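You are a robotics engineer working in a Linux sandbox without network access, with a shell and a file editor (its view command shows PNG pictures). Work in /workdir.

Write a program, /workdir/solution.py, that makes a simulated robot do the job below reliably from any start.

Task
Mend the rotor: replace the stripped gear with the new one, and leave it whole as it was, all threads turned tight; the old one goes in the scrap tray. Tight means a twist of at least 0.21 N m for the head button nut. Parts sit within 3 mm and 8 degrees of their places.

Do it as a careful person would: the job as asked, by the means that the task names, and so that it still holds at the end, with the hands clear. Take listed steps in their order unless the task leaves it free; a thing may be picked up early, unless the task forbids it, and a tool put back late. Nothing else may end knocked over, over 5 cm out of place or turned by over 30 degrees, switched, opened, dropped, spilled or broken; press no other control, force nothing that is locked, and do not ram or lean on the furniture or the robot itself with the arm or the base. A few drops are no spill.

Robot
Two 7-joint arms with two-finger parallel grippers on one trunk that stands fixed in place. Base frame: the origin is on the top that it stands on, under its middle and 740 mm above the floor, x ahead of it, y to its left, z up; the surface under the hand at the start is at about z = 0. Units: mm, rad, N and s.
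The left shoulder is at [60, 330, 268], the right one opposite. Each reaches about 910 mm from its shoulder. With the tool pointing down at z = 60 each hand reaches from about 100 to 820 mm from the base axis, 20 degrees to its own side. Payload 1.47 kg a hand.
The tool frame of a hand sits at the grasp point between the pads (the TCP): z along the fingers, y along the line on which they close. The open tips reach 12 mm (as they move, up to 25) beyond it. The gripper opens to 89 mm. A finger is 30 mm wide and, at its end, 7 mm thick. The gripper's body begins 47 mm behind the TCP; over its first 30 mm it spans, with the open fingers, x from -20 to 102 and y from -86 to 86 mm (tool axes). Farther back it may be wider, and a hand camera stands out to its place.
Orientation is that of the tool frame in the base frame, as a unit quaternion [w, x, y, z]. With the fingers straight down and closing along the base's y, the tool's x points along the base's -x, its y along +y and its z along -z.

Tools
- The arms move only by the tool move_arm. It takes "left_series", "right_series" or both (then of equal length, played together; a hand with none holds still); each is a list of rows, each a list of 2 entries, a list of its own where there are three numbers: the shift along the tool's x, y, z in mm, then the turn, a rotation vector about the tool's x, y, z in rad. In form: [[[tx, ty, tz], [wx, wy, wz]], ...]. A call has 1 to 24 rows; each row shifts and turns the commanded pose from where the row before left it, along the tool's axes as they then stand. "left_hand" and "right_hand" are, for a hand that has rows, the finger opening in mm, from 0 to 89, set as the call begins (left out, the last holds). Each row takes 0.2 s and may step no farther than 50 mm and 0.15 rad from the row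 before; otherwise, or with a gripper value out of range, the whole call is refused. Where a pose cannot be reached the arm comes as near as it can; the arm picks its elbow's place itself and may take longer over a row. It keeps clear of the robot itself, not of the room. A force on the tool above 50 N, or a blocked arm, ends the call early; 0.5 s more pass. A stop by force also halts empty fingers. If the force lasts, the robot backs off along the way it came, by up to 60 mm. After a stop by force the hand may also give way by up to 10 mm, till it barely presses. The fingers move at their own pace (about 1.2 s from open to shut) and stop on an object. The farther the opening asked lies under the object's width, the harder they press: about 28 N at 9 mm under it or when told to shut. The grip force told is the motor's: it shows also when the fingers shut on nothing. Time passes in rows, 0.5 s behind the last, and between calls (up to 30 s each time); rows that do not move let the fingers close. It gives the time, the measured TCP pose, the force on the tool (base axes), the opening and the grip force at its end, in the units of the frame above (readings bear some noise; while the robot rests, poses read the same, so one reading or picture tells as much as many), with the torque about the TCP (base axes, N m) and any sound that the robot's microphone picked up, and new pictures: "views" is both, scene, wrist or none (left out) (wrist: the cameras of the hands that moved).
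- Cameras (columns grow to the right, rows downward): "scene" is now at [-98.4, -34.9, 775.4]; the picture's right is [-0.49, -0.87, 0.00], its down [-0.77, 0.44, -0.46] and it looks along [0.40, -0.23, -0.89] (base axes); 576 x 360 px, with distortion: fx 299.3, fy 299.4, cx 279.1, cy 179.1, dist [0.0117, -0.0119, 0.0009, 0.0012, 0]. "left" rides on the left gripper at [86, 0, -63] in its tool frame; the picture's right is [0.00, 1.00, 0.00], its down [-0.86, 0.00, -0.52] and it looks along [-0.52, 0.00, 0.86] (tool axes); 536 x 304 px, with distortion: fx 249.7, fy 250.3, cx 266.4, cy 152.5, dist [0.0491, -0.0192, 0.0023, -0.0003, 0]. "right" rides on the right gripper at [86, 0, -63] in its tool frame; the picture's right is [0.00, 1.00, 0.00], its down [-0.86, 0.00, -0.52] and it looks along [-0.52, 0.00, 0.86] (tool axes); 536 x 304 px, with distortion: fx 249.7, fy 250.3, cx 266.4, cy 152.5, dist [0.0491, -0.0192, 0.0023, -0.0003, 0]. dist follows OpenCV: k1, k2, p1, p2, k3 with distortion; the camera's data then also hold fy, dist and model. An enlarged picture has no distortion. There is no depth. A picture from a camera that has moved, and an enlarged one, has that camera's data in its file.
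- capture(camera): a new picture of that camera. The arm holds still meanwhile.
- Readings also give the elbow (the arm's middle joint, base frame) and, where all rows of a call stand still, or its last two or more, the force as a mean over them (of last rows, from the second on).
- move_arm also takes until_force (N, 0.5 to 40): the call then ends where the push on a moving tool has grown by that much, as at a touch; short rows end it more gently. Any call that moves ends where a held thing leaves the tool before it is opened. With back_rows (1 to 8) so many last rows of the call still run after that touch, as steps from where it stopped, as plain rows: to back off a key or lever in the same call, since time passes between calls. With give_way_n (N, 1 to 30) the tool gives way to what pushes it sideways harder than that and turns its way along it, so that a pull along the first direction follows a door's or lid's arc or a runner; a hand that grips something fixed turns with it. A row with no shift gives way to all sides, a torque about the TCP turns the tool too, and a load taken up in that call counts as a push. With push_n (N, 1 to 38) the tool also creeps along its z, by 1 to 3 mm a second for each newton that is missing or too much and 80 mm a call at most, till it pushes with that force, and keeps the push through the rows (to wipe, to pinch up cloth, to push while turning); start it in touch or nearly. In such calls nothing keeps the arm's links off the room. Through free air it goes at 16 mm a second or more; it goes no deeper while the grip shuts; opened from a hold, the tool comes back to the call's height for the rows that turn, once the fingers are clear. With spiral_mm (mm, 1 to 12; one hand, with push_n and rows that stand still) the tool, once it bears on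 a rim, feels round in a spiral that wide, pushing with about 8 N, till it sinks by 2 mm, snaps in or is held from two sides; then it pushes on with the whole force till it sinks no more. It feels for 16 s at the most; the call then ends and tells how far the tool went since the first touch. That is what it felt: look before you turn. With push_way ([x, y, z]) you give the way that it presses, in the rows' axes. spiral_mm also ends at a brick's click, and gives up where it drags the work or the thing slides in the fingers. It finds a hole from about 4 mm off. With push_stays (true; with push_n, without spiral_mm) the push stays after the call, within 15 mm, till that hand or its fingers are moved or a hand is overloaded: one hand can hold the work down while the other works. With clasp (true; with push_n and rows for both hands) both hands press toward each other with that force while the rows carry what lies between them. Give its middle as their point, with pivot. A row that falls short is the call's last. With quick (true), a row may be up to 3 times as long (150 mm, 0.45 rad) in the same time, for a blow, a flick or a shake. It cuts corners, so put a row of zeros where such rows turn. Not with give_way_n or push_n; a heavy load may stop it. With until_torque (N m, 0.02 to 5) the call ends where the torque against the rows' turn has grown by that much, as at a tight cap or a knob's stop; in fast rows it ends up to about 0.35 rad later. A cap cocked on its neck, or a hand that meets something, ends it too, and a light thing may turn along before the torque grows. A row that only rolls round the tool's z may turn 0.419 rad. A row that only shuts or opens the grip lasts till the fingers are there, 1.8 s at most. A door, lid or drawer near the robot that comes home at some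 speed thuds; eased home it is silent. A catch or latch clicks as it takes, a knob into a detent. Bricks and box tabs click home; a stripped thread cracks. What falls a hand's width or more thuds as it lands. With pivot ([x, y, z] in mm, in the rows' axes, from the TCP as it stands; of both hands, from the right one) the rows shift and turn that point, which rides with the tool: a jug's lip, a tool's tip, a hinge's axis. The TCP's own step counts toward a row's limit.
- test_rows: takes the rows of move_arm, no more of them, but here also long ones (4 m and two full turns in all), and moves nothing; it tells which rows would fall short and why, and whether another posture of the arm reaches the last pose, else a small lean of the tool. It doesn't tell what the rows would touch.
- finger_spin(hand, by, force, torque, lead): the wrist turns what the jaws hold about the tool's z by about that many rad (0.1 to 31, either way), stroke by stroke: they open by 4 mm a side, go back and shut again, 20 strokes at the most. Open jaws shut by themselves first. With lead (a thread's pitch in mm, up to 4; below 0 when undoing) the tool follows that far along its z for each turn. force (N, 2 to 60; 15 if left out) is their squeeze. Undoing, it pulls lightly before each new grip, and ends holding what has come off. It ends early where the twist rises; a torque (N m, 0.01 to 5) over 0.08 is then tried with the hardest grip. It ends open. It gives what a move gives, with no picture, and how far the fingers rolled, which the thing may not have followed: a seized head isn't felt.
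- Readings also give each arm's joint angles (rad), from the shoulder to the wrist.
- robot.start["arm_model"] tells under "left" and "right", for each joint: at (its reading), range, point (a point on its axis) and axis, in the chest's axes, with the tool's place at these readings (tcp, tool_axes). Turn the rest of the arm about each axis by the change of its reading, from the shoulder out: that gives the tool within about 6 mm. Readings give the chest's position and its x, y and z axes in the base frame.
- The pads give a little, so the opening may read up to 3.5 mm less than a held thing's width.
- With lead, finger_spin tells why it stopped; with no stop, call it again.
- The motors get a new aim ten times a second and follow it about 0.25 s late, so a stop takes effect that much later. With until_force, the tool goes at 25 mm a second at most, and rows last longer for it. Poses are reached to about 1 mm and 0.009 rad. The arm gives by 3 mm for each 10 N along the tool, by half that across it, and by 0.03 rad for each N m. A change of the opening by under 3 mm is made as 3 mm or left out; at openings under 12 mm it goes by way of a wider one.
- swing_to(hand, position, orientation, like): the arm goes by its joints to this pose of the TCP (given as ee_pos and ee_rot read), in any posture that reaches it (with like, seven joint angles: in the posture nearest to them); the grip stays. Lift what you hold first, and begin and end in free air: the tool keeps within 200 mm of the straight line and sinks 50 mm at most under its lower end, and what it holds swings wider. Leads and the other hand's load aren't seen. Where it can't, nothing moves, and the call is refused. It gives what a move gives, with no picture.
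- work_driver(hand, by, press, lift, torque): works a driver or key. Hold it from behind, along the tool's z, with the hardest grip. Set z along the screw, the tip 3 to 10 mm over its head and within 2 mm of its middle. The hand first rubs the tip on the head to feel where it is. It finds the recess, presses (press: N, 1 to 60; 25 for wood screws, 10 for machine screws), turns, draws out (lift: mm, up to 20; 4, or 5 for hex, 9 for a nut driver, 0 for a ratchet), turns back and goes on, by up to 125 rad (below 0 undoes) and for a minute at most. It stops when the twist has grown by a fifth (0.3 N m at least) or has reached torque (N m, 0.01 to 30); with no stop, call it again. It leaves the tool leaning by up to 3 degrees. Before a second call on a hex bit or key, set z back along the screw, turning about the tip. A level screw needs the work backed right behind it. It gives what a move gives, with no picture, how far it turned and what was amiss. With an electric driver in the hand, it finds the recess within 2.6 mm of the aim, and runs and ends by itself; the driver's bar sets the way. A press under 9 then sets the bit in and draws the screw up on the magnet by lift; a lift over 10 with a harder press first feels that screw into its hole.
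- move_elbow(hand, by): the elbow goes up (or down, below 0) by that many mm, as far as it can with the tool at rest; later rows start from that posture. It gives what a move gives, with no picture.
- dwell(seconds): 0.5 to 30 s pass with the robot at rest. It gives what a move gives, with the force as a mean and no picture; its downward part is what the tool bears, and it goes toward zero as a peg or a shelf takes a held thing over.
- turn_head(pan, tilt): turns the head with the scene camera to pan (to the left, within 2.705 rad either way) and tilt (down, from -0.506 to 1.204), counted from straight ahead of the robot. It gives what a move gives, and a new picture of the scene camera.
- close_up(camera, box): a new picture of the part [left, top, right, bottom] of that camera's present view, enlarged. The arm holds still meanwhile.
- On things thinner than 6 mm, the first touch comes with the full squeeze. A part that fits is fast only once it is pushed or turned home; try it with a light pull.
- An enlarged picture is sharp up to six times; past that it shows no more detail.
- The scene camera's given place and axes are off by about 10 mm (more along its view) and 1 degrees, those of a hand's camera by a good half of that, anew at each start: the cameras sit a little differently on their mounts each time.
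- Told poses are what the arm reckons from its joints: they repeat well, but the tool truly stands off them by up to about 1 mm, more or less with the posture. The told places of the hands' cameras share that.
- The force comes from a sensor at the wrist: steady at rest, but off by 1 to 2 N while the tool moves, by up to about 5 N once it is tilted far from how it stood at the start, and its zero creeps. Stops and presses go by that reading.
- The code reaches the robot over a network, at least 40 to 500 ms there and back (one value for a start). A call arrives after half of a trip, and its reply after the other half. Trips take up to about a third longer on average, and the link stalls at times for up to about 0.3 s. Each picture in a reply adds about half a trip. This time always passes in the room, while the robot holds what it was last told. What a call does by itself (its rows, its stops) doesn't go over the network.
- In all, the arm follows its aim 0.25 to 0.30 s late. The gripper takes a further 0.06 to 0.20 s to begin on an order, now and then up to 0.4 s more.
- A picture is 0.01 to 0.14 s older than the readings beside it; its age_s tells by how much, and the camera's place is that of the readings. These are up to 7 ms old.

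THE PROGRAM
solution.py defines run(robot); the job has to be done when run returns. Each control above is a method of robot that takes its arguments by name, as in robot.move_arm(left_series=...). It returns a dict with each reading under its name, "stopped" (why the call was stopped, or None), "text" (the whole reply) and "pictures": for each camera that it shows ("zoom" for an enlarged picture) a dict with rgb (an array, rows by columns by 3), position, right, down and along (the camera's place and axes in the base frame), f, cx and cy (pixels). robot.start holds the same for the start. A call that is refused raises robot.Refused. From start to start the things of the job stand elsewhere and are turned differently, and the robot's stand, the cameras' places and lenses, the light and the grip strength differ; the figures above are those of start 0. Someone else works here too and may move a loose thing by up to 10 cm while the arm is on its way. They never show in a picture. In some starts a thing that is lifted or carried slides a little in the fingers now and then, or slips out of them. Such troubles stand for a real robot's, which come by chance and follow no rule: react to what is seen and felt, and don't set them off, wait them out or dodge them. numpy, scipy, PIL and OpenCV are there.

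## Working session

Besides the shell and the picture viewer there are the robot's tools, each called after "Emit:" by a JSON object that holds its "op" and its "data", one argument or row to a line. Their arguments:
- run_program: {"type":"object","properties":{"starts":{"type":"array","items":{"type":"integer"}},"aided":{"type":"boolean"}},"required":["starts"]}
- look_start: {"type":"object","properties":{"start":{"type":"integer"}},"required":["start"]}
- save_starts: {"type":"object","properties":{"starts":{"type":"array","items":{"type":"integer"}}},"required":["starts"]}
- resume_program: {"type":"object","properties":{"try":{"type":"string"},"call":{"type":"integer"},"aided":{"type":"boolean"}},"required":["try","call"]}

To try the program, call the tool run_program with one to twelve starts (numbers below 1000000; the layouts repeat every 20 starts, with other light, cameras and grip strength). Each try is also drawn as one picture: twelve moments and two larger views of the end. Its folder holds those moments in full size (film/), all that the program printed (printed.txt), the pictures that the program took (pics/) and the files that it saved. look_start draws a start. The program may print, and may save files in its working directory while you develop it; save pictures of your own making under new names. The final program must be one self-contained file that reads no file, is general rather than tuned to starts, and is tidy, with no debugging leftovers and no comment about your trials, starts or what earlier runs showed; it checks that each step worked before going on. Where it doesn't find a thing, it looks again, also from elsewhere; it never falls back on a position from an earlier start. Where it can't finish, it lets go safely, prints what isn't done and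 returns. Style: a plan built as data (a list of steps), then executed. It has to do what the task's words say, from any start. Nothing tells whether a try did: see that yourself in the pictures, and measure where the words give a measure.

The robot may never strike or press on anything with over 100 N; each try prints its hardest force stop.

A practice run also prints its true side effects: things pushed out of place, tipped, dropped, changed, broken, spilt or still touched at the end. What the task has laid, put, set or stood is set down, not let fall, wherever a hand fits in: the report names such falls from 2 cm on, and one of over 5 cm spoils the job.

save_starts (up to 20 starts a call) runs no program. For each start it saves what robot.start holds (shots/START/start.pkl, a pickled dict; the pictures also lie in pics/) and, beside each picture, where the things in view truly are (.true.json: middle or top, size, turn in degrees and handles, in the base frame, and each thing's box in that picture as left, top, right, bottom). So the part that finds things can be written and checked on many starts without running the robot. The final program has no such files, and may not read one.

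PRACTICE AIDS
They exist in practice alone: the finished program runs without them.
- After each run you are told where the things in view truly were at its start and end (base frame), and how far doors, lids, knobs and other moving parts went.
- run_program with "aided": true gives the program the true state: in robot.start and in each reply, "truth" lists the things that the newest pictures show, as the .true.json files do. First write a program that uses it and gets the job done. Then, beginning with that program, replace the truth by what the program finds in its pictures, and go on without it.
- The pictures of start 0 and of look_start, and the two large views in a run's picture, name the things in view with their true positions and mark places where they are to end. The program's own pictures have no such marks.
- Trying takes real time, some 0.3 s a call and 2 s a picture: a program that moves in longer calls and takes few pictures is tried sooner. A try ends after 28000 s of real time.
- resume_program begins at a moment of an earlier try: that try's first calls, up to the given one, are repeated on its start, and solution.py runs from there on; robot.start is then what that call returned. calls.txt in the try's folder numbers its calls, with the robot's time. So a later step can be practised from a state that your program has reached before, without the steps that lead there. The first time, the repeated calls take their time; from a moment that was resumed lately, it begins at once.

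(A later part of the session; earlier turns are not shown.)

```bash
cd /workdir && cat src/e_arm.py src/f1_bench.py
```

```text
# ---------------------------------------------------------------- the arm

CRUISE = 240.0
SHOULDER_HEIGHT = 268.0
REACH = 688.0  # from the shoulder to the back of the hand
ELBOW_ROOM = 220.0  # to be kept from the other shoulder
STILL = np.zeros(6)


class Trouble(Exception):
    """Something kept a step from being done."""


def rows_along(path):
    """The shift and the turn from each pose of a path to the next."""
    moves = [inverse(a) @ b for a, b in zip(path, path[1:])]
    return np.array([np.append(move[:3, 3], turn_of(move)) for move in moves])


class Arm:
    def __init__(self, robot, side):
        self.robot, self.side = robot, side
        self.shoulder = np.array([60.0, 330.0 if side == "left" else -330.0])
        self.note(robot.start)
        self.aim = self.pose

    def note(self, reply):
        w, x, y, z = reply[self.side + "_ee_rot"]
        self.pose = frame(reply[self.side + "_ee_pos"], Rotation.from_quat([x, y, z, w]).as_rotvec())
        self.twist = reply[self.side + "_moment"][2]
        self.gap = reply[self.side + "_finger_gap"]
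        self.squeezing = reply[self.side + "_grasp_force"] > 6
        self.elbow, self.joints = np.array(reply[self.side + "_elbow"]), np.array(reply[self.side + "_joint angles"])
        self.stopped = reply.get("stopped")

    def bearing(self, point):
        return np.arctan2(*(point[1::-1] - self.shoulder[::-1]))

    def easy_heading(self, point):
        """The heading at which the wrist is in the middle of its range."""
        return self.bearing(point) + np.pi

    def wrist(self, tool):
        return wrap(heading_of(tool) - self.easy_heading(tool[:3, 3]))

    def within_reach(self, tool):
        """The nearest pose at that height with the arm neither stretched nor crowded by a shoulder."""
        longest = np.sqrt(REACH ** 2 - (carry(tool, (0, 0, -250))[2] - SHOULDER_HEIGHT) ** 2)
        for centre, least, most in ((self.shoulder * (1, -1), ELBOW_ROOM, np.inf), (self.shoulder, 170, longest)):
            out = np.append(carry(tool, (0, 0, -250))[:2] - centre, 0)
            span = np.linalg.norm(out)
            tool = frame(out / span * (np.clip(span, least, most) - span)) @ tool
        return tool

    def strain(self, tool):
        """How far a pose lies outside of what the arm is sure to reach."""
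        by_post = max(120 - np.linalg.norm(carry(tool, (0, 0, -150))[:2]), 0)
        outward = (upright(0, 0, 0, -self.bearing(tool[:3, 3])) @ tool)[0, 2]  # would straighten the wrist
        return (distance(tool, self.within_reach(tool)) + by_post
                + 300 * (max(abs(self.wrist(tool)) - 2.3, 0) + max(outward - 0.5, 0)))

    def manages(self, *goals):
        """Ask the robot whether it could go through these poses."""
        path = [self.aim]
        for goal in goals:
            way = self.line(path[-1], goal, 45)
            path += [way[len(way) // 3], way[2 * len(way) // 3], goal]
        reply = self.robot.test_rows(**{self.side + "_series": rows_along(path).reshape(-1, 2, 3).tolist()})
        return "fall short" not in reply["text"]

    def play(self, rows, gap=None, **options):
        """Run rows of a shift and a turn each; true if they ran to their end."""
        if gap is not None:
            options[self.side + "_hand"] = float(gap)
        for first in range(0, len(rows), 24):
            batch = np.array(rows[first:first + 24], float)
            self.note(self.robot.move_arm(**{self.side + "_series": batch.reshape(-1, 2, 3).tolist()}, **options))
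            for row in batch:
                self.aim = nudged(self.aim, row)
            if self.stopped:
                break
        off = inverse(self.pose) @ self.aim
        if self.stopped or "give_way_n" in options or "push_n" in options:
            self.aim = self.pose
        else:
            self.aim = self.pose @ frame(off[:3, 3].clip(-0.8, 0.8), turn_of(off).clip(-0.006, 0.006))
        return not self.stopped

    def line(self, start, goal, step):
        """Poses along a straight line, turning the way that the wrist can."""
        spin = self.wrist(goal) - self.wrist(start) + self.bearing(goal[:3, 3]) - self.bearing(start[:3, 3])
        lean = turn_of(inverse(start) @ frame(turn=-spin * UP) @ goal)
        count = int(np.ceil(max(distance(start, goal) / step, (abs(spin) + np.linalg.norm(lean)) / 0.14, 1)))
        path = []
        for share in np.linspace(0, 1, count + 1):
            path.append(frame(turn=share * spin * UP) @ start @ frame(turn=share * lean))
            path[-1][:3, 3] = start[:3, 3] + share * (goal[:3, 3] - start[:3, 3])
        return path

    def go(self, goal, step=45.0, by_way_of=(), **options):
        path = [self.aim]
        for pose in [*by_way_of, goal]:
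            path += self.line(path[-1], pose, step)[1:]
        return self.play(rows_along(path), **options)

    def move(self, goal, step=45.0, by_way_of=(), gap=None):
        """Move through free air."""
        arrived = self.go(goal, step, by_way_of, gap=gap)
        if arrived and distance(self.pose, goal) > 1.2:
            arrived = self.go(goal, step)
        if not arrived or distance(self.pose, goal) > 6:
            raise Trouble(self.stopped or "a place is out of reach")

    def above(self, tool):
        return self.within_reach(at_height(tool, max(tool[2, 3], CRUISE)))

    def rise(self, step=45.0):
        if self.pose[2, 3] < CRUISE - 10:
            self.move(self.above(self.aim), step)

    def lift_elbow(self):
        """Bring the elbow over the arm's line, from where long moves do not wind up the shoulder."""
        if abs(np.sin(self.bearing(self.elbow) - self.bearing(carry(self.pose, (0, 0, -250))))
               * np.linalg.norm(self.elbow[:2] - self.shoulder)) > 40:
            self.note(self.robot.move_elbow(hand=self.side, by=200))

    def wound_up(self):
        return np.abs(self.joints[[2, 4]]).max() > 1.7

    def travel(self, goal, gap=None):
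        """Go over everything on the table to the goal."""
        self.rise()
        self.lift_elbow()
        if goal[2, 3] < CRUISE - 10:
            self.move(self.above(goal), gap=gap)
        self.move(goal, gap=gap)

    def feel(self, goal, force):
        """Go slowly toward the goal; true if something was touched on the way."""
        return not self.go(goal, until_force=force)

    def grip(self, gap):
        self.play([STILL], gap)

    def grip_fixed(self, gap):
        """Close on something that cannot move, letting the hand centre itself on it."""
        self.play([STILL] * 8, gap, give_way_n=2)

    def roll(self, angle, advance=0.0, **options):
        count = int(np.ceil(abs(angle) / 0.4))
        return self.play([(0, 0, advance / count, 0, 0, angle / count)] * count, **options)

    def press(self, rows, force, **options):
        """Run rows while pushing straight down."""
        self.play(rows, push_n=force, push_way=(-self.aim[2, :3]).tolist(), **options)

    def unwind(self, goal):
        """Rise, and swing to a high pose in a plain posture."""
        self.go(self.within_reach(at_height(self.aim, max(self.aim[2, 3], 400))))
        x, y, z, w = Rotation.from_matrix(goal[:3, :3]).as_quat().tolist()
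        posture = [float(self.bearing(goal[:3, 3])), -0.5, 0.2, 2.3, 0.1, 1.2, float(-self.wrist(goal))]
        self.note(self.robot.swing_to(hand=self.side, position=goal[:3, 3].tolist(), orientation=[w, x, y, z],
                                      like=posture))
        self.aim = self.pose


class Eye:
    """The camera on an arm."""

    def __init__(self, arm, load):
        self.arm, self.load, self.lens = arm, load, Lens()
        data = arm.robot.start["pictures"][arm.side]
        self.mount = inverse(arm.pose) @ told_pose(data)
        self.focal, self.centre = data["f"], np.array([data["cx"], data["cy"]])
        self.size = np.array(data["rgb"].shape[1::-1], float)

    def viewpoint(self, point, heading, span, elevation):
        """The tool pose from which the camera looks at a point from span away."""
        tool = pointing_down(heading, np.arcsin(self.mount[2, 2]) - elevation)
        camera = tool @ self.mount
        tool[:3, 3] = point - span * camera[:3, 2] - camera[:3, 3]
        return self.arm.within_reach(tool)

    def take(self, points):
        """A picture enlarged as far as it still shows all the points."""
        local = carry(inverse(self.arm.pose @ self.mount), points)
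        pixels = (self.centre + self.focal * local[:, :2] / np.maximum(local[:, 2:], 1)).clip(0, self.size)
        half = self.size / 2 * np.clip((np.ptp(pixels, axis=0) / self.size).max(), 0.25, 1)
        middle = ((pixels.min(0) + pixels.max(0)) / 2).clip(half, self.size - half)
        reply = self.arm.robot.close_up(camera=self.arm.side, box=np.append(middle - half, middle + half).tolist())
        picture = Picture(reply["pictures"]["zoom"], self.arm.pose, self.arm.gap, self.lens)
        picture.load = self.load()
        return picture

    def take_shape(self, solids, pose, spare):
        points = carry(pose, corners(solids))
        return self.take(np.concatenate([points + spare * np.array(way) for way in
                                         ((1, 0, 0), (-1, 0, 0), (0, 1, 0), (0, -1, 0))]))


# ---------------------------------------------------------------- what is where

LOOKOUTS = [(215, -130), (300, 120), (300, -420), (400, -130)]
FLOORS = np.arange(1, 50, 8)  # the levels at which a loose part is looked for
STACK = ["old gear", "collar", "bridge", "swashplate", "driver", "hub", "nut"]


class Bench:
    """Where the things are, and the looks that find this out."""

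    def __init__(self, robot):
        self.arm = Arm(robot, "right")
        self.eye = Eye(self.arm, self.load)
        self.stand = self.board = self.clutter = None
        self.stack = {name: frame(SEATS[name] * UP) for name in STACK}  # poses in the stand's frame
        self.loose = {}
        self.held = self.hold = None  # the part in the fingers and its pose in the tool frame

    def seat(self, name):
        return raised(self.stand, SEATS.get(name, 0))

    def carried(self):
        return self.arm.pose @ self.hold

    def rotor(self):
        return SHAPES["stand"] + [solid.moved(pose) for solid, pose in placed(self.stack)]

    def things(self, *without):
        things = {"stand": self.stand, **{name: self.stand @ pose for name, pose in self.stack.items()}, **self.loose}
        return {name: pose for name, pose in things.items() if name not in without}

    def load(self):
        return placed({self.held: self.carried()} if self.held else {})

    def in_view(self, *without):
        return placed(self.things(*without))

    def lookout(self, x, y):
        return self.eye.viewpoint(np.array([x, y, BOARD_TOP]), np.pi, 480, 1.4)

    def keep_posture(self):
        if self.arm.wound_up():
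            self.arm.rise()
            self.arm.unwind(self.lookout(*LOOKOUTS[0]))

    def overviews(self):
        """Pairs of pictures of the table, from one lookout after another."""
        for x, y in LOOKOUTS:
            self.keep_posture()
            self.arm.travel(self.lookout(x, y))
            yield [self.eye.take([(x + dx, y + side * dy, BOARD_TOP) for dx in (-130, 230) for dy in (-80, 420)])
                   for side in (-1, 1)]

    def look_at(self, point, turn, span, elevation):
        self.keep_posture()
        self.arm.travel(self.eye.viewpoint(point, self.arm.easy_heading(point) + turn, span, elevation))

    def rotor_views(self, stand, angles):
        """A picture of the whole rotor for each pair of a turn round it and an elevation."""
        pictures = []
        for turn, elevation in angles:
            self.look_at(stand[:3, 3] + 90 * UP, turn, 265, elevation)
            pictures.append(self.eye.take_shape(self.rotor() + SHAPES["stand"], stand, 8))
        return pictures

    def find_rotor(self, calibrate=False):
        """Find the stand's pose, and give the overview in which it was found."""
        marker = next(name for name in ("hub", "bridge", "stand") if name in [*self.stack, "stand"])
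        lift, solids, fine = SEATS.get(marker, 0), self.rotor(), (2, 2, 0.7, 0, 0, 0.03)
        for overview in self.overviews():
            if calibrate:
                self.eye.lens.balance(np.hstack([picture.rgb for picture in overview]))
            places = likely_places(SHAPES[marker], PERIODS[marker], [BOARD_TOP + lift], overview, [])
            places = [(score, turned(raised(pose, -lift), turn)) for score, pose in places for turn in (0, np.pi)]
            rough = best_of(solids, places, overview, [])
            if rough is None:
                continue
            rough = at_height(rough, BOARD_TOP)
            views = self.rotor_views(rough, ((-1.5, 1.03), (-0.5, 0.7), (0.2, 1.3), (1.5, 1.03)))
            rough, _ = fit(solids, rough, views, (10, 10, 0.7, 0, 0, 0.2), reach=14, calibrate=calibrate)
            fits = [fit(solids, turned(at_height(rough, BOARD_TOP), turn), views, fine, reach=3) for turn in (0, np.pi)]
            pose, agree = max(fits, key=lambda found: found[1])
            if agree > 0.45:
                pose, _ = fit(solids, at_height(pose, BOARD_TOP), views + overview, fine, reach=3, calibrate=calibrate)
                self.stand = pose
                return overview
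        raise Trouble("the rotor is nowhere to be seen")

    def rotor_in_place(self):
        """Check from where the hand is that the rotor has not been moved."""
        solids = self.rotor()
        picture = self.eye.take_shape(solids, self.stand, 8)
        pose, agree = fit(solids, self.stand, [picture], (3, 3, 0.5, 0, 0, 0.03), self.in_view("stand", *self.stack))
        return agree > 0.35 and distance(pose, self.stand) < 5

    def spot(self, name, pictures, levels=(BOARD_TOP,), near=None):
        """A thing's rough pose in the pictures, turned as like the remembered one as it can be; or None."""
        places = likely_places(SHAPES[name], PERIODS[name], levels, pictures, self.in_view(name), near)
        if name.endswith("side"):
            places += [(score, turned(pose, np.pi)) for score, pose in places]
        pose = best_of(SHAPES[name], places, pictures, self.in_view(name, "tray") if near else [])
        if pose is None or name not in self.loose:
            return pose
        return turned_like(pose, self.loose[name], PERIODS[name])

    def search_for(self, name):
        for pictures in self.overviews():
            pose = self.spot(name, pictures)
            if pose is not None:
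                self.loose[name] = pose
                return
        raise Trouble(f"the {name} is nowhere to be seen")

    def look_round(self):
        """Note which loose things have been moved."""
        unseen = set(self.loose)
        for pictures in self.overviews():
            for name in sorted(unseen):
                pose = self.spot(name, pictures)
                if pose is not None:
                    unseen.remove(name)
                    if distance(pose, self.loose[name]) > 8:
                        self.loose[name] = pose
            if not unseen:
                return

    def floor_under(self, pose):
        """The height of what a thing at this place would stand on."""
        if "tray" in self.loose and np.abs(carry(inverse(self.loose["tray"]), pose[:3, 3]))[:2].max() < 66:
            return self.loose["tray"][2, 3] + TRAY_FLOOR
        return BOARD_TOP * (board_margin(self.board)[cells(pose[:3, 3])] > 0)

    def settled(self, name, pose, pictures):
        """The exact pose of a thing that may lie flat or lean; None if it does not fit."""
        solids, others, turn = SHAPES[name], self.in_view(name, "tray"), 0.1 * (PERIODS[name] > 0)
        for _ in range(2):
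            pose, agree = fit(solids, pose, pictures, (4, 4, 5, 0.15, 0.15, turn), others, reach=8)
        floor = BOARD_TOP if name == "tray" else self.floor_under(pose)
        flat = upright(*pose[:2, 3], floor, yaw_of(pose))
        flat, flat_agree = fit(solids, flat, pictures, (2, 2, 0.7, 0, 0, turn), others, reach=4)
        if flat_agree > agree - 0.2:
            pose, agree = at_height(flat, floor), flat_agree
        if agree < 0.42:
            return None
        return pin_turned(pose, pictures) if name == "swashplate" else pose

    def close_views(self, name, pose, turns, elevation=1.22):
        pictures = []
        for turn in turns:
            self.look_at(pose[:3, 3], turn, 325, elevation)
            pictures.append(self.eye.take_shape(SHAPES[name], pose, 30))
        return pictures

    def identify(self, name):
        """Look for a part that may have fallen, and note it under the name of the way it lies."""
        lies = [name, *LIES.get(name, [])]
        for lie in lies:
            self.loose.pop(lie, None)
        for overview, shape in ((overview, lie) for overview in self.overviews() for lie in lies):
            rough = self.spot(shape, overview)
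            if rough is None:
                continue
            pictures, found = self.close_views(name, rough, (-1.5, 0, 1.5), 1.05), []
            for lie in lies:
                guess = self.spot(lie, pictures, FLOORS, (rough[:3, 3], 50))
                for turn in () if guess is None else (0, np.pi) if lie.endswith("side") else (0,):
                    pose = self.settled(lie, turned(guess, turn), pictures)
                    if pose is not None:
                        found.append((support(SHAPES[lie], pose, pictures, self.in_view("tray")), lie, pose))
            if found:
                _, lie, self.loose[lie] = max(found, key=lambda entry: entry[0])
                return
        raise Trouble(f"the {name} is nowhere to be seen")

    def locate(self, name):
        """Bring a loose thing's pose up to date, looking at it from two sides."""
        for turns in ((-0.9, 0.9), (-0.9, 0.9), (-1.6, 0.1), (-0.1, 1.6)):
            known = self.loose[name]
            pictures = self.close_views(name, known, turns)
            pose = self.spot(name, pictures, FLOORS, (known[:3, 3], 70))
            if pose is None:
                self.search_for(name)
                continue
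            exact = self.settled(name, pose, pictures) if distance(pose, known) < 25 else None
            self.loose[name] = pose if exact is None else exact
            if exact is not None:
                return
        raise Trouble(f"the {name} cannot be made out")

    def still_there(self, name):
        picture = self.eye.take_shape(SHAPES[name], self.loose[name], 8)
        pose, agree = fit(SHAPES[name], self.loose[name], [picture], (3, 3, 1, 0, 0, 0.05), self.in_view(name, "tray"))
        return agree > 0.3 and distance(pose, self.loose[name]) < 5

    def find_on_mast(self, name):
        """Look for a part on the mast and note how it sits; true if it is there."""
        self.stack.pop(name, None)
        pictures = self.rotor_views(self.stand, ((-1.0, 1.1), (1.0, 1.1)))
        levels = self.stand[2, 3] + np.arange(SEATS[name], MAST_TOP + 6, 4)
        solids, others = SHAPES[name], self.in_view(name)
        places = likely_places(solids, PERIODS[name], levels, pictures, others, (self.stand[:3, 3], 6))
        guesses = [turned_like(pose, self.stand, PERIODS[name]) for _, pose in places] + [self.seat(name)]
        guesses = [upright(*self.stand[:2, 3], guess[2, 3], yaw_of(guess)) for guess in guesses]
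        slack = (0.7, 0.7, 3, 0, 0, 0.1 * (PERIODS[name] > 0))
        pose, agree = max((fit(solids, guess, pictures, slack, others) for guess in guesses), key=lambda found: found[1])
        if agree < 0.24:
            return False
        rise = pose[2, 3] - self.seat(name)[2, 3]
        pose = at_height(pose, self.seat(name)[2, 3] + rise * (rise > (0 if name == "nut" else 3)))
        if name == "swashplate":
            pose = next(found for found in (pin_turned(pose, pictures, 0.6), pose) if found is not None)
        self.loose.pop(name, None)
        self.stack[name] = upright(0, 0, pose[2, 3] - self.stand[2, 3], yaw_between(self.stand, pose))
        return True

    def on_its_seat(self, name, pose):
        period = 2 * np.pi if name == "swashplate" else PERIODS[name]
        return abs(pose[2, 3] - self.seat(name)[2, 3]) < 4 and abs(yaw_between(pose, self.stand, period)) < 0.12

    def sits_right(self, name):
        """Check from where the hand is that a part is on its seat."""
        pictures = [self.eye.take_shape(SHAPES[name], self.seat(name), 10)]
        slack = (0.4, 0.4, 3, 0, 0, 0.1 * (PERIODS[name] > 0))
        pose, agree = fit(SHAPES[name], self.seat(name), pictures, slack, self.in_view(name))
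        if name == "swashplate":
            pose = pin_turned(pose, pictures, 0.6)
        return pose is not None and agree > 0.3 and self.on_its_seat(name, pose)
```

```bash
cd /workdir && cat src/f2_hands.py
```

```text
# ---------------------------------------------------------------- handling

class Grasp:
    """A way to hold a part: its width there and the tool's pose in the part's frame.

    tips is the height of the finger tips over the part's foot. Only a proper grasp serves to mount the
    part or to tip it over; the others are for getting it out of a tight spot.
    """

    def __init__(self, width, tips, heading=0.0, dip=0.0, lean=0.0, along=0.0, proper=True):
        self.width, self.proper = width, proper
        tool = (frame((along, 0, tips), (np.radians(lean), 0, 0)) @ pointing_down(*np.radians((heading, dip)))
                @ frame((-9 * bool(dip), 0, -tip_reach(width))))
        self.tools = [tool, upright(0, 0, 0, np.pi) @ tool]


# The first grasp of each part is the usual one. Low parts are taken aslant, so that the mast passes
# beside the gripper's body.
HUB_ENDS = [Grasp(width, 3, along=side * along, proper=False) for width, along in ((18, 33), (15.4, 63))
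            for side in (-1, 1)]
GRASPS = {
    "nut": [Grasp(32, 4.5)],
    "hub": [Grasp(24, 3), Grasp(24, 3, along=10), Grasp(24, 3, along=-10), Grasp(24, 13.5), *HUB_ENDS],
    "driver": [Grasp(31, 2.5), *[Grasp(24, 2.5, heading, proper=False) for heading in (25, 45, 65)]],
    "swashplate": [Grasp(44, 6.5, -90), *[Grasp(15.4, 18.7, heading, proper=False) for heading in range(0, 180, 30)]],
    "bridge": [Grasp(30, 1.8, along=-35), Grasp(30, 1.8, along=-50),
               *[Grasp(30, 1.8, along=along, proper=False) for along in (28, 45)]],
    "collar": [Grasp(21, 4.8, -90, dip=32), Grasp(21, 3, proper=False)],
    "old gear": [Grasp(27.3, 13, -90, dip=32), Grasp(27.3, 11, proper=False)],
    "new gear": [Grasp(27.3, 13, -90, dip=32), Grasp(27.3, 11, proper=False)],
    "nut on its side": [Grasp(16, 11), Grasp(32, 11, 90, proper=False)],
    "nut on its back": [Grasp(32, 4.8, dip=32), Grasp(32, 4.5, proper=False)],
    "hub on its side": [Grasp(20, 12), *HUB_ENDS],
    "hub on its back": [*[Grasp(18, 6, lean=15, along=along) for along in (33, -33)], Grasp(24, 3, proper=False),
                        *HUB_ENDS],
    "driver on its side": [Grasp(14, 11)],
    "driver on its back": [Grasp(31, 4.8, dip=32), Grasp(31, 2.5, proper=False),
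                           *[Grasp(24, 2.5, -heading, proper=False) for heading in (25, 45, 65)]],
    "swashplate on its side": [Grasp(22, 16)],
    "swashplate on its back": [Grasp(44, 12, dip=32), Grasp(44, 12, proper=False)],
    "collar on its side": [Grasp(13.5, 10), Grasp(21, 6, 90, proper=False)],
}
# The turns, in degrees about a lying part's own axes, that tip it on toward standing upright.
TIPS = {lie: [(-50, 0, 0)] if lie.endswith("side") else [(0, 90, 0), (0, -90, 0)] for lie in sum(LIES.values(), [])}
TIPS["hub on its back"] = [(70, 0, 0), (-70, 0, 0)]
WIDE, NARROW, LOOSE = 14.0, 8.0, 4.0  # how much the open fingers have to spare
CARRYING = 28.0  # the length of a row with a part in the fingers
LOW = 52.0  # the height at which a carried part clears all the loose ones
ROUND = ("nut", "collar", "old gear", "new gear", "nut on its back", "swashplate on its back")


class Handler(Bench):
    """Takes parts up and puts them down."""

    def __init__(self, robot):
        super().__init__(robot)
        self.grasp = None
        self.failed = []

    def room(self, *without, more=()):
        return Room(placed(self.things(*without)) + list(more), self.board, self.clutter)

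    def usual_tool(self, name):
        """The tool's pose in a part's frame, from the side that is easier on the wrist at the mast."""
        return min(GRASPS[name][0].tools, key=lambda tool: abs(self.arm.wrist(self.seat(name) @ tool)))

    def serves(self, name, grasp, tool):
        return grasp.proper and (name in TIPS or self.arm.strain(self.seat(name) @ tool) < 1)

    def ranked_grasps(self, name):
        """Ways to take a loose part, best first: its pose turned within its symmetry, grasp, tool pose, opening."""
        room = self.room(name, *["tray"] * (name == "old gear"))
        turns = np.arange(0, 6.2, PERIODS[name] or np.pi / 12) if name in ROUND else [0]
        floor = carry(self.loose[name], corners(SHAPES[name]))[:, 2].min()
        options = []
        for (rank, grasp), turn in product(enumerate(GRASPS[name]), turns):
            pose = turned(self.loose[name], turn)
            for tool, spare in product(grasp.tools, (WIDE, NARROW)):
                hand = carry(pose @ tool, hand_points(grasp.width + spare))
                lift = max(floor + 1.3 - hand[:, 2].min(), 0)
                goal = raised(pose @ tool, lift)
                cost = (0.3 * rank + 0.6 * (spare == NARROW) + 0.5 * lift + 2 * (not self.serves(name, grasp, tool))
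                        + 0.1 * self.arm.strain(goal) + 0.3 * abs(self.arm.wrist(goal))
                        + 0.5 * abs(self.arm.wrist(self.seat(name) @ tool))
                        + 4 * sum(alike(goal, other) for other in self.failed))
                if lift < 6:
                    merit = min(room.around(hand + lift * UP), 7) - cost
                    options.append((merit, pose, grasp, goal, grasp.width + spare))
        return [option[1:] for option in sorted(options, key=lambda option: -option[0])]

    def reaches(self, goal):
        return self.arm.manages(self.arm.above(self.arm.aim), self.arm.above(goal), raised(goal, 45), goal)

    def best_grasp(self, name):
        for pose, grasp, goal, opening in self.ranked_grasps(name)[:16]:
            if self.reaches(goal):
                return pose, grasp, goal, opening
        raise Trouble(f"the {name} is out of reach")

    def free_spot(self, name):
        """A pose on the board where the held part and the hand have room, now and when it is fetched."""
        more = []
        if "new gear" in self.loose:
            more = [(block("plain", (62, 108), (-24, 24), (-95, -47)), self.ranked_grasps("new gear")[0][2])]
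        room, margin, tool = self.room(more=more), board_margin(self.board), inverse(self.hold)
        uses = [(tool, self.grasp)]
        if not (name in TIPS and self.grasp.proper):
            uses.append((self.usual_tool(name), GRASPS[name][0]))
        hand = np.concatenate([carry(pose, hand_points(grasp.width + WIDE)) for pose, grasp in uses])
        hand[:, 2] = hand[:, 2].clip(2)
        spots = GRID[::3, ::3][margin[::3, ::3] > 20]
        spots = np.c_[spots, np.full(len(spots), BOARD_TOP)]
        spots = spots[(room.around(spots[:, None] + 2 * UP) > 14)
                      & (np.linalg.norm(spots[:, :2] - self.arm.shoulder * (1, -1), axis=1) > ELBOW_ROOM)]
        foot, options = foot_points(name), []
        for heading in np.pi + np.radians(np.arange(-90, 181, 15)):
            way = upright(0, 0, 0, heading - heading_of(tool))
            feet = spots[:, None] + carry(way, foot)
            space = np.min([room.around(feet), margin[cells(feet)].min(1) + 6,
                            room.around(spots[:, None] + carry(way, hand))], axis=0)
            stretch = np.linalg.norm((spots + carry(way @ tool, (0, 0, -250)))[:, :2] - self.arm.shoulder, axis=1)
            merit = np.minimum(space, 18) + 0.01 * spots @ (1, 0.6, 0) - 0.06 * (stretch - 590).clip(0)
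            for index in np.argsort(-merit)[:60]:
                pose = frame(spots[index]) @ way
                wrist = max(abs(self.arm.wrist(pose @ use)) for use, _ in uses)
                if space[index] > 5 and wrist < 1.8 and self.arm.strain(raised(pose @ tool, 55)) < 1:
                    options.append((merit[index] - 0.2 * wrist - 6 * (wrist > 1.4), pose))
        tried = []
        for _, pose in sorted(options, key=lambda option: -option[0]):
            if len(tried) < 16 and all(distance(pose, other) > 40 or abs(yaw_between(pose, other)) > 0.4
                                       for other in tried):
                if self.reaches(pose @ tool):
                    return pose
                tried.append(pose)
        raise Trouble(f"there is no room for the {name}")

    def check_grip(self):
        if not self.arm.squeezing:
            raise Trouble(f"the {self.held} has slipped from the fingers")

    def check_hold(self):
        """See whether the part has slid or turned in the fingers, and allow for it; false if it is not made out."""
        self.check_grip()
        name, believed = self.held, self.carried()
        picture = self.eye.take_shape(SHAPES[name], believed, 8)
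        picture.load = []
        pose, agree = fit(SHAPES[name], believed, [picture], (1, 1, 5, 0, 0, 0.1 * (name == "new gear")), reach=8)
        if name == "swashplate" and self.grasp.proper:
            pose = pin_turned(pose, [picture], 0.6)
        if pose is None or agree < 0.4:
            return False
        slide, turn = pose[2, 3] - believed[2, 3], yaw_between(believed, pose)
        self.hold = self.hold @ upright(0, 0, slide * (slide < -2), turn * (abs(turn) > 0.02))
        return True

    def carry_to(self, goal):
        """Carry the held part to a tool pose as low as it can pass, so that it would not fall far."""
        self.arm.lift_elbow()
        room, lifts = self.room(), np.arange(0, 160, 8)
        points = np.concatenate([carry(self.hold, foot_points(self.held)), hand_points(self.arm.gap)])
        path = self.arm.line(self.arm.aim, at_height(goal, self.arm.aim[2, 3]), 20)
        path = [raised(tool, LOW - carry(tool, points)[:, 2].min()) for tool in path]
        tight = [room.around(carry(tool, points) + (lifts[:, None, None] - 8) * UP) < 20 for tool in path]
        heights = maximum_filter1d([(lifts[blocked] + 8).max(initial=0) for blocked in tight], 3)
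        heights = np.minimum(np.maximum.accumulate(heights), np.maximum.accumulate(heights[::-1])[::-1])
        path = [raised(tool, height) for tool, height in zip(path, heights)]
        self.arm.move(goal, CARRYING, [path[0], *map(self.arm.within_reach, path[1:-1]), path[-1]])

    def close_on(self, name, grasp, fixed=False):
        (self.arm.grip_fixed if fixed else self.arm.grip)(grasp.width - 11)
        if not self.arm.squeezing or abs(self.arm.gap - grasp.width + 0.5) > 3:
            raise Trouble(f"the fingers did not find the {name}")
        self.grasp = grasp

    def let_go(self):
        self.arm.grip(self.grasp.width + WIDE - 2)
        self.held = None

    def reach_down(self, name, goal):
        if self.arm.feel(goal, 5):
            if distance(self.arm.pose, goal) > 2.5:
                raise Trouble(f"the fingers met something beside the {name}")
            self.arm.go(raised(self.arm.aim, 1.5))

    def over_mast(self, name, tool, gap=None):
        """Go above a part's seat, with the rotor seen to be in its place."""
        if self.held:
            self.carry_to(at_height(self.seat(name) @ tool, CRUISE))
        else:
            self.arm.travel(at_height(self.seat(name) @ tool, CRUISE), gap)
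        if not self.rotor_in_place():
            self.find_rotor()
            self.arm.travel(at_height(self.seat(name) @ tool, CRUISE), gap)

    def take_off(self, name):
        grasp, tool = GRASPS[name][0], self.usual_tool(name)
        self.over_mast(name, at_height(self.stack[name], 0) @ tool, gap=grasp.width + WIDE)
        self.reach_down(name, self.stand @ self.stack[name] @ tool)
        self.close_on(name, grasp, fixed=True)
        self.held, self.hold = name, inverse(self.arm.pose) @ self.stand @ self.stack.pop(name)
        self.draw_off()

    def draw_off(self):
        """Lift the held part off the mast, easing it where it binds."""
        clear = self.arm.pose[2, 3] + self.stand[2, 3] + MAST_TOP + 10 - self.carried()[2, 3]
        for _ in range(8):
            bound = self.arm.pose[2, 3] < clear - 2 and self.arm.feel(at_height(self.arm.aim, clear), 9)
            if not bound:
                return
            self.arm.play([STILL] * 4, give_way_n=1)
            self.check_grip()
        raise Trouble(f"the {self.held} binds on the mast")

    def pick_up(self, name):
        self.locate(name)
        pose, grasp, goal, opening = self.best_grasp(name)
        self.failed.append(goal)
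        across = goal[:3, 1]
        self.arm.travel(frame(45 * (UP - across[2] * across)) @ goal, opening)
        if not self.still_there(name):
            raise Trouble(f"the {name} is no longer where it was")
        self.reach_down(name, goal)
        if not self.still_there(name):
            raise Trouble(f"the {name} is no longer where it was")
        self.close_on(name, grasp)
        self.failed.clear()
        off = inverse(self.arm.pose) @ goal
        self.held, self.hold = name, frame(off[:3, 3] * (1, 0, 1), turn_of(off) * (0, 1, 0)) @ inverse(goal) @ pose
        del self.loose[name]
        self.arm.move(raised(self.arm.aim, 20), step=10)

    def get_hold(self, name):
        if name in self.stack:
            self.take_off(name)
        elif name in self.loose:
            self.pick_up(name)

    def set_down(self, pose):
        """Lower the held part until it stands at the pose, and let go of it."""
        name = self.held
        self.carry_to(raised(pose @ inverse(self.hold), LOW - BOARD_TOP))
        doubt = 5 if self.check_hold() else 25
        goal = pose @ inverse(self.hold)
        touched = self.arm.feel(raised(goal, -5 - doubt), 2.5)
        self.check_grip()
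        if not touched or self.arm.pose[2, 3] > goal[2, 3] + doubt:
            raise Trouble(f"the {name} did not come to stand where it should")
        self.loose[name] = upright(*self.carried()[:2, 3], pose[2, 3], yaw_of(self.carried()))
        self.let_go()
        self.arm.move(raised(self.arm.aim, 40), step=20)
        if not self.still_there(name):
            self.locate(name)

    def take_properly(self, name):
        """Take a part in a grasp that serves for what is to come, putting it down in between where need be."""
        for _ in range(4):
            if self.held:
                self.set_down(self.free_spot(name))
            self.get_hold(name)
            if self.serves(name, self.grasp, inverse(self.hold)):
                return
        raise Trouble(f"there is no good grasp on the {name}")

    def tilt_hold(self):
        """Reckon the held part's foot to lie where it will be once the part is tipped past its balance."""
        name, tool = self.held, inverse(self.hold)
        tilt = min((frame(turn=np.radians(turn)) for turn in TIPS[name]), key=lambda tilt: (tilt @ tool)[2, 2])
        tilt = centred(SHAPES[name], tilt)
        lowest = carry(tilt @ tool, hand_points(self.grasp.width))[:, 2].min()
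        self.hold = self.hold @ inverse(raised(tilt, max(-lowest, 0)))

    def leave(self):
        """Lower the held part onto a free spot and draw the fingers back, leaving it to settle by itself."""
        goal = self.free_spot(self.held) @ inverse(self.hold)
        self.carry_to(raised(goal, LOW - BOARD_TOP))
        self.arm.feel(raised(goal, -5), 3)
        self.arm.grip(self.grasp.width + LOOSE)
        self.held = None
        self.arm.move(self.arm.aim @ frame((0, 0, -30)), step=4)

    def stand_up(self, name):
        """Tip a part that has fallen over until it stands upright."""
        for _ in range(6):
            lies = [lie for lie in LIES.get(name, []) if lie in self.loose]
            if not lies:
                return
            self.take_properly(lies[0])
            self.tilt_hold()
            self.leave()
            self.identify(name)
        raise Trouble(f"the {name} does not come to stand upright")

    def above_seat(self):
        return self.carried()[2, 3] - self.seat(self.held)[2, 3]

    def slide_on(self, name, rest=0.0):
        """Thread the held part onto the mast until it bears, rest above its seat."""
        self.over_mast(name, inverse(self.hold))
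        self.check_hold()
        self.arm.move(raised(self.seat(name), MAST_TOP + 10 - SEATS[name]) @ inverse(self.hold))
        wiggle = {"bridge": 0.02, "swashplate": 0.045, "hub": 0.045}.get(name, 0.0)
        for turn in (0, 0, 1, -1, 2, -2):
            if self.above_seat() < MAST_TOP - SEATS[name] + 5:
                line = turned(self.seat(name), turn * wiggle) @ inverse(self.hold)
                self.arm.feel(at_height(line, self.arm.pose[2, 3] + 4), 8)
            if self.sink(name, rest):
                return
        raise Trouble(f"the {name} does not go down to its seat")

    def sink(self, name, rest):
        """Lower the held part on the mast, feeling round wherever it catches; true if it got all the way."""
        for _ in range(6):
            before = self.above_seat()
            touched = self.arm.feel(raised(self.arm.aim, -before - 5), 4)
            self.check_grip()
            if not touched:
                raise Trouble(f"the {name} missed the mast")
            if self.above_seat() > rest + 2.2:
                at_tip = SEATS[name] + self.above_seat() > MAST_TOP - 16
                self.arm.press([STILL] * 4, 4, spiral_mm=4 if at_tip else 2)
                self.check_grip()
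            if self.above_seat() < rest + 2.2 or self.above_seat() > before - 1:
                break
        return self.above_seat() < rest + (4 if name == "nut" else 7)
```

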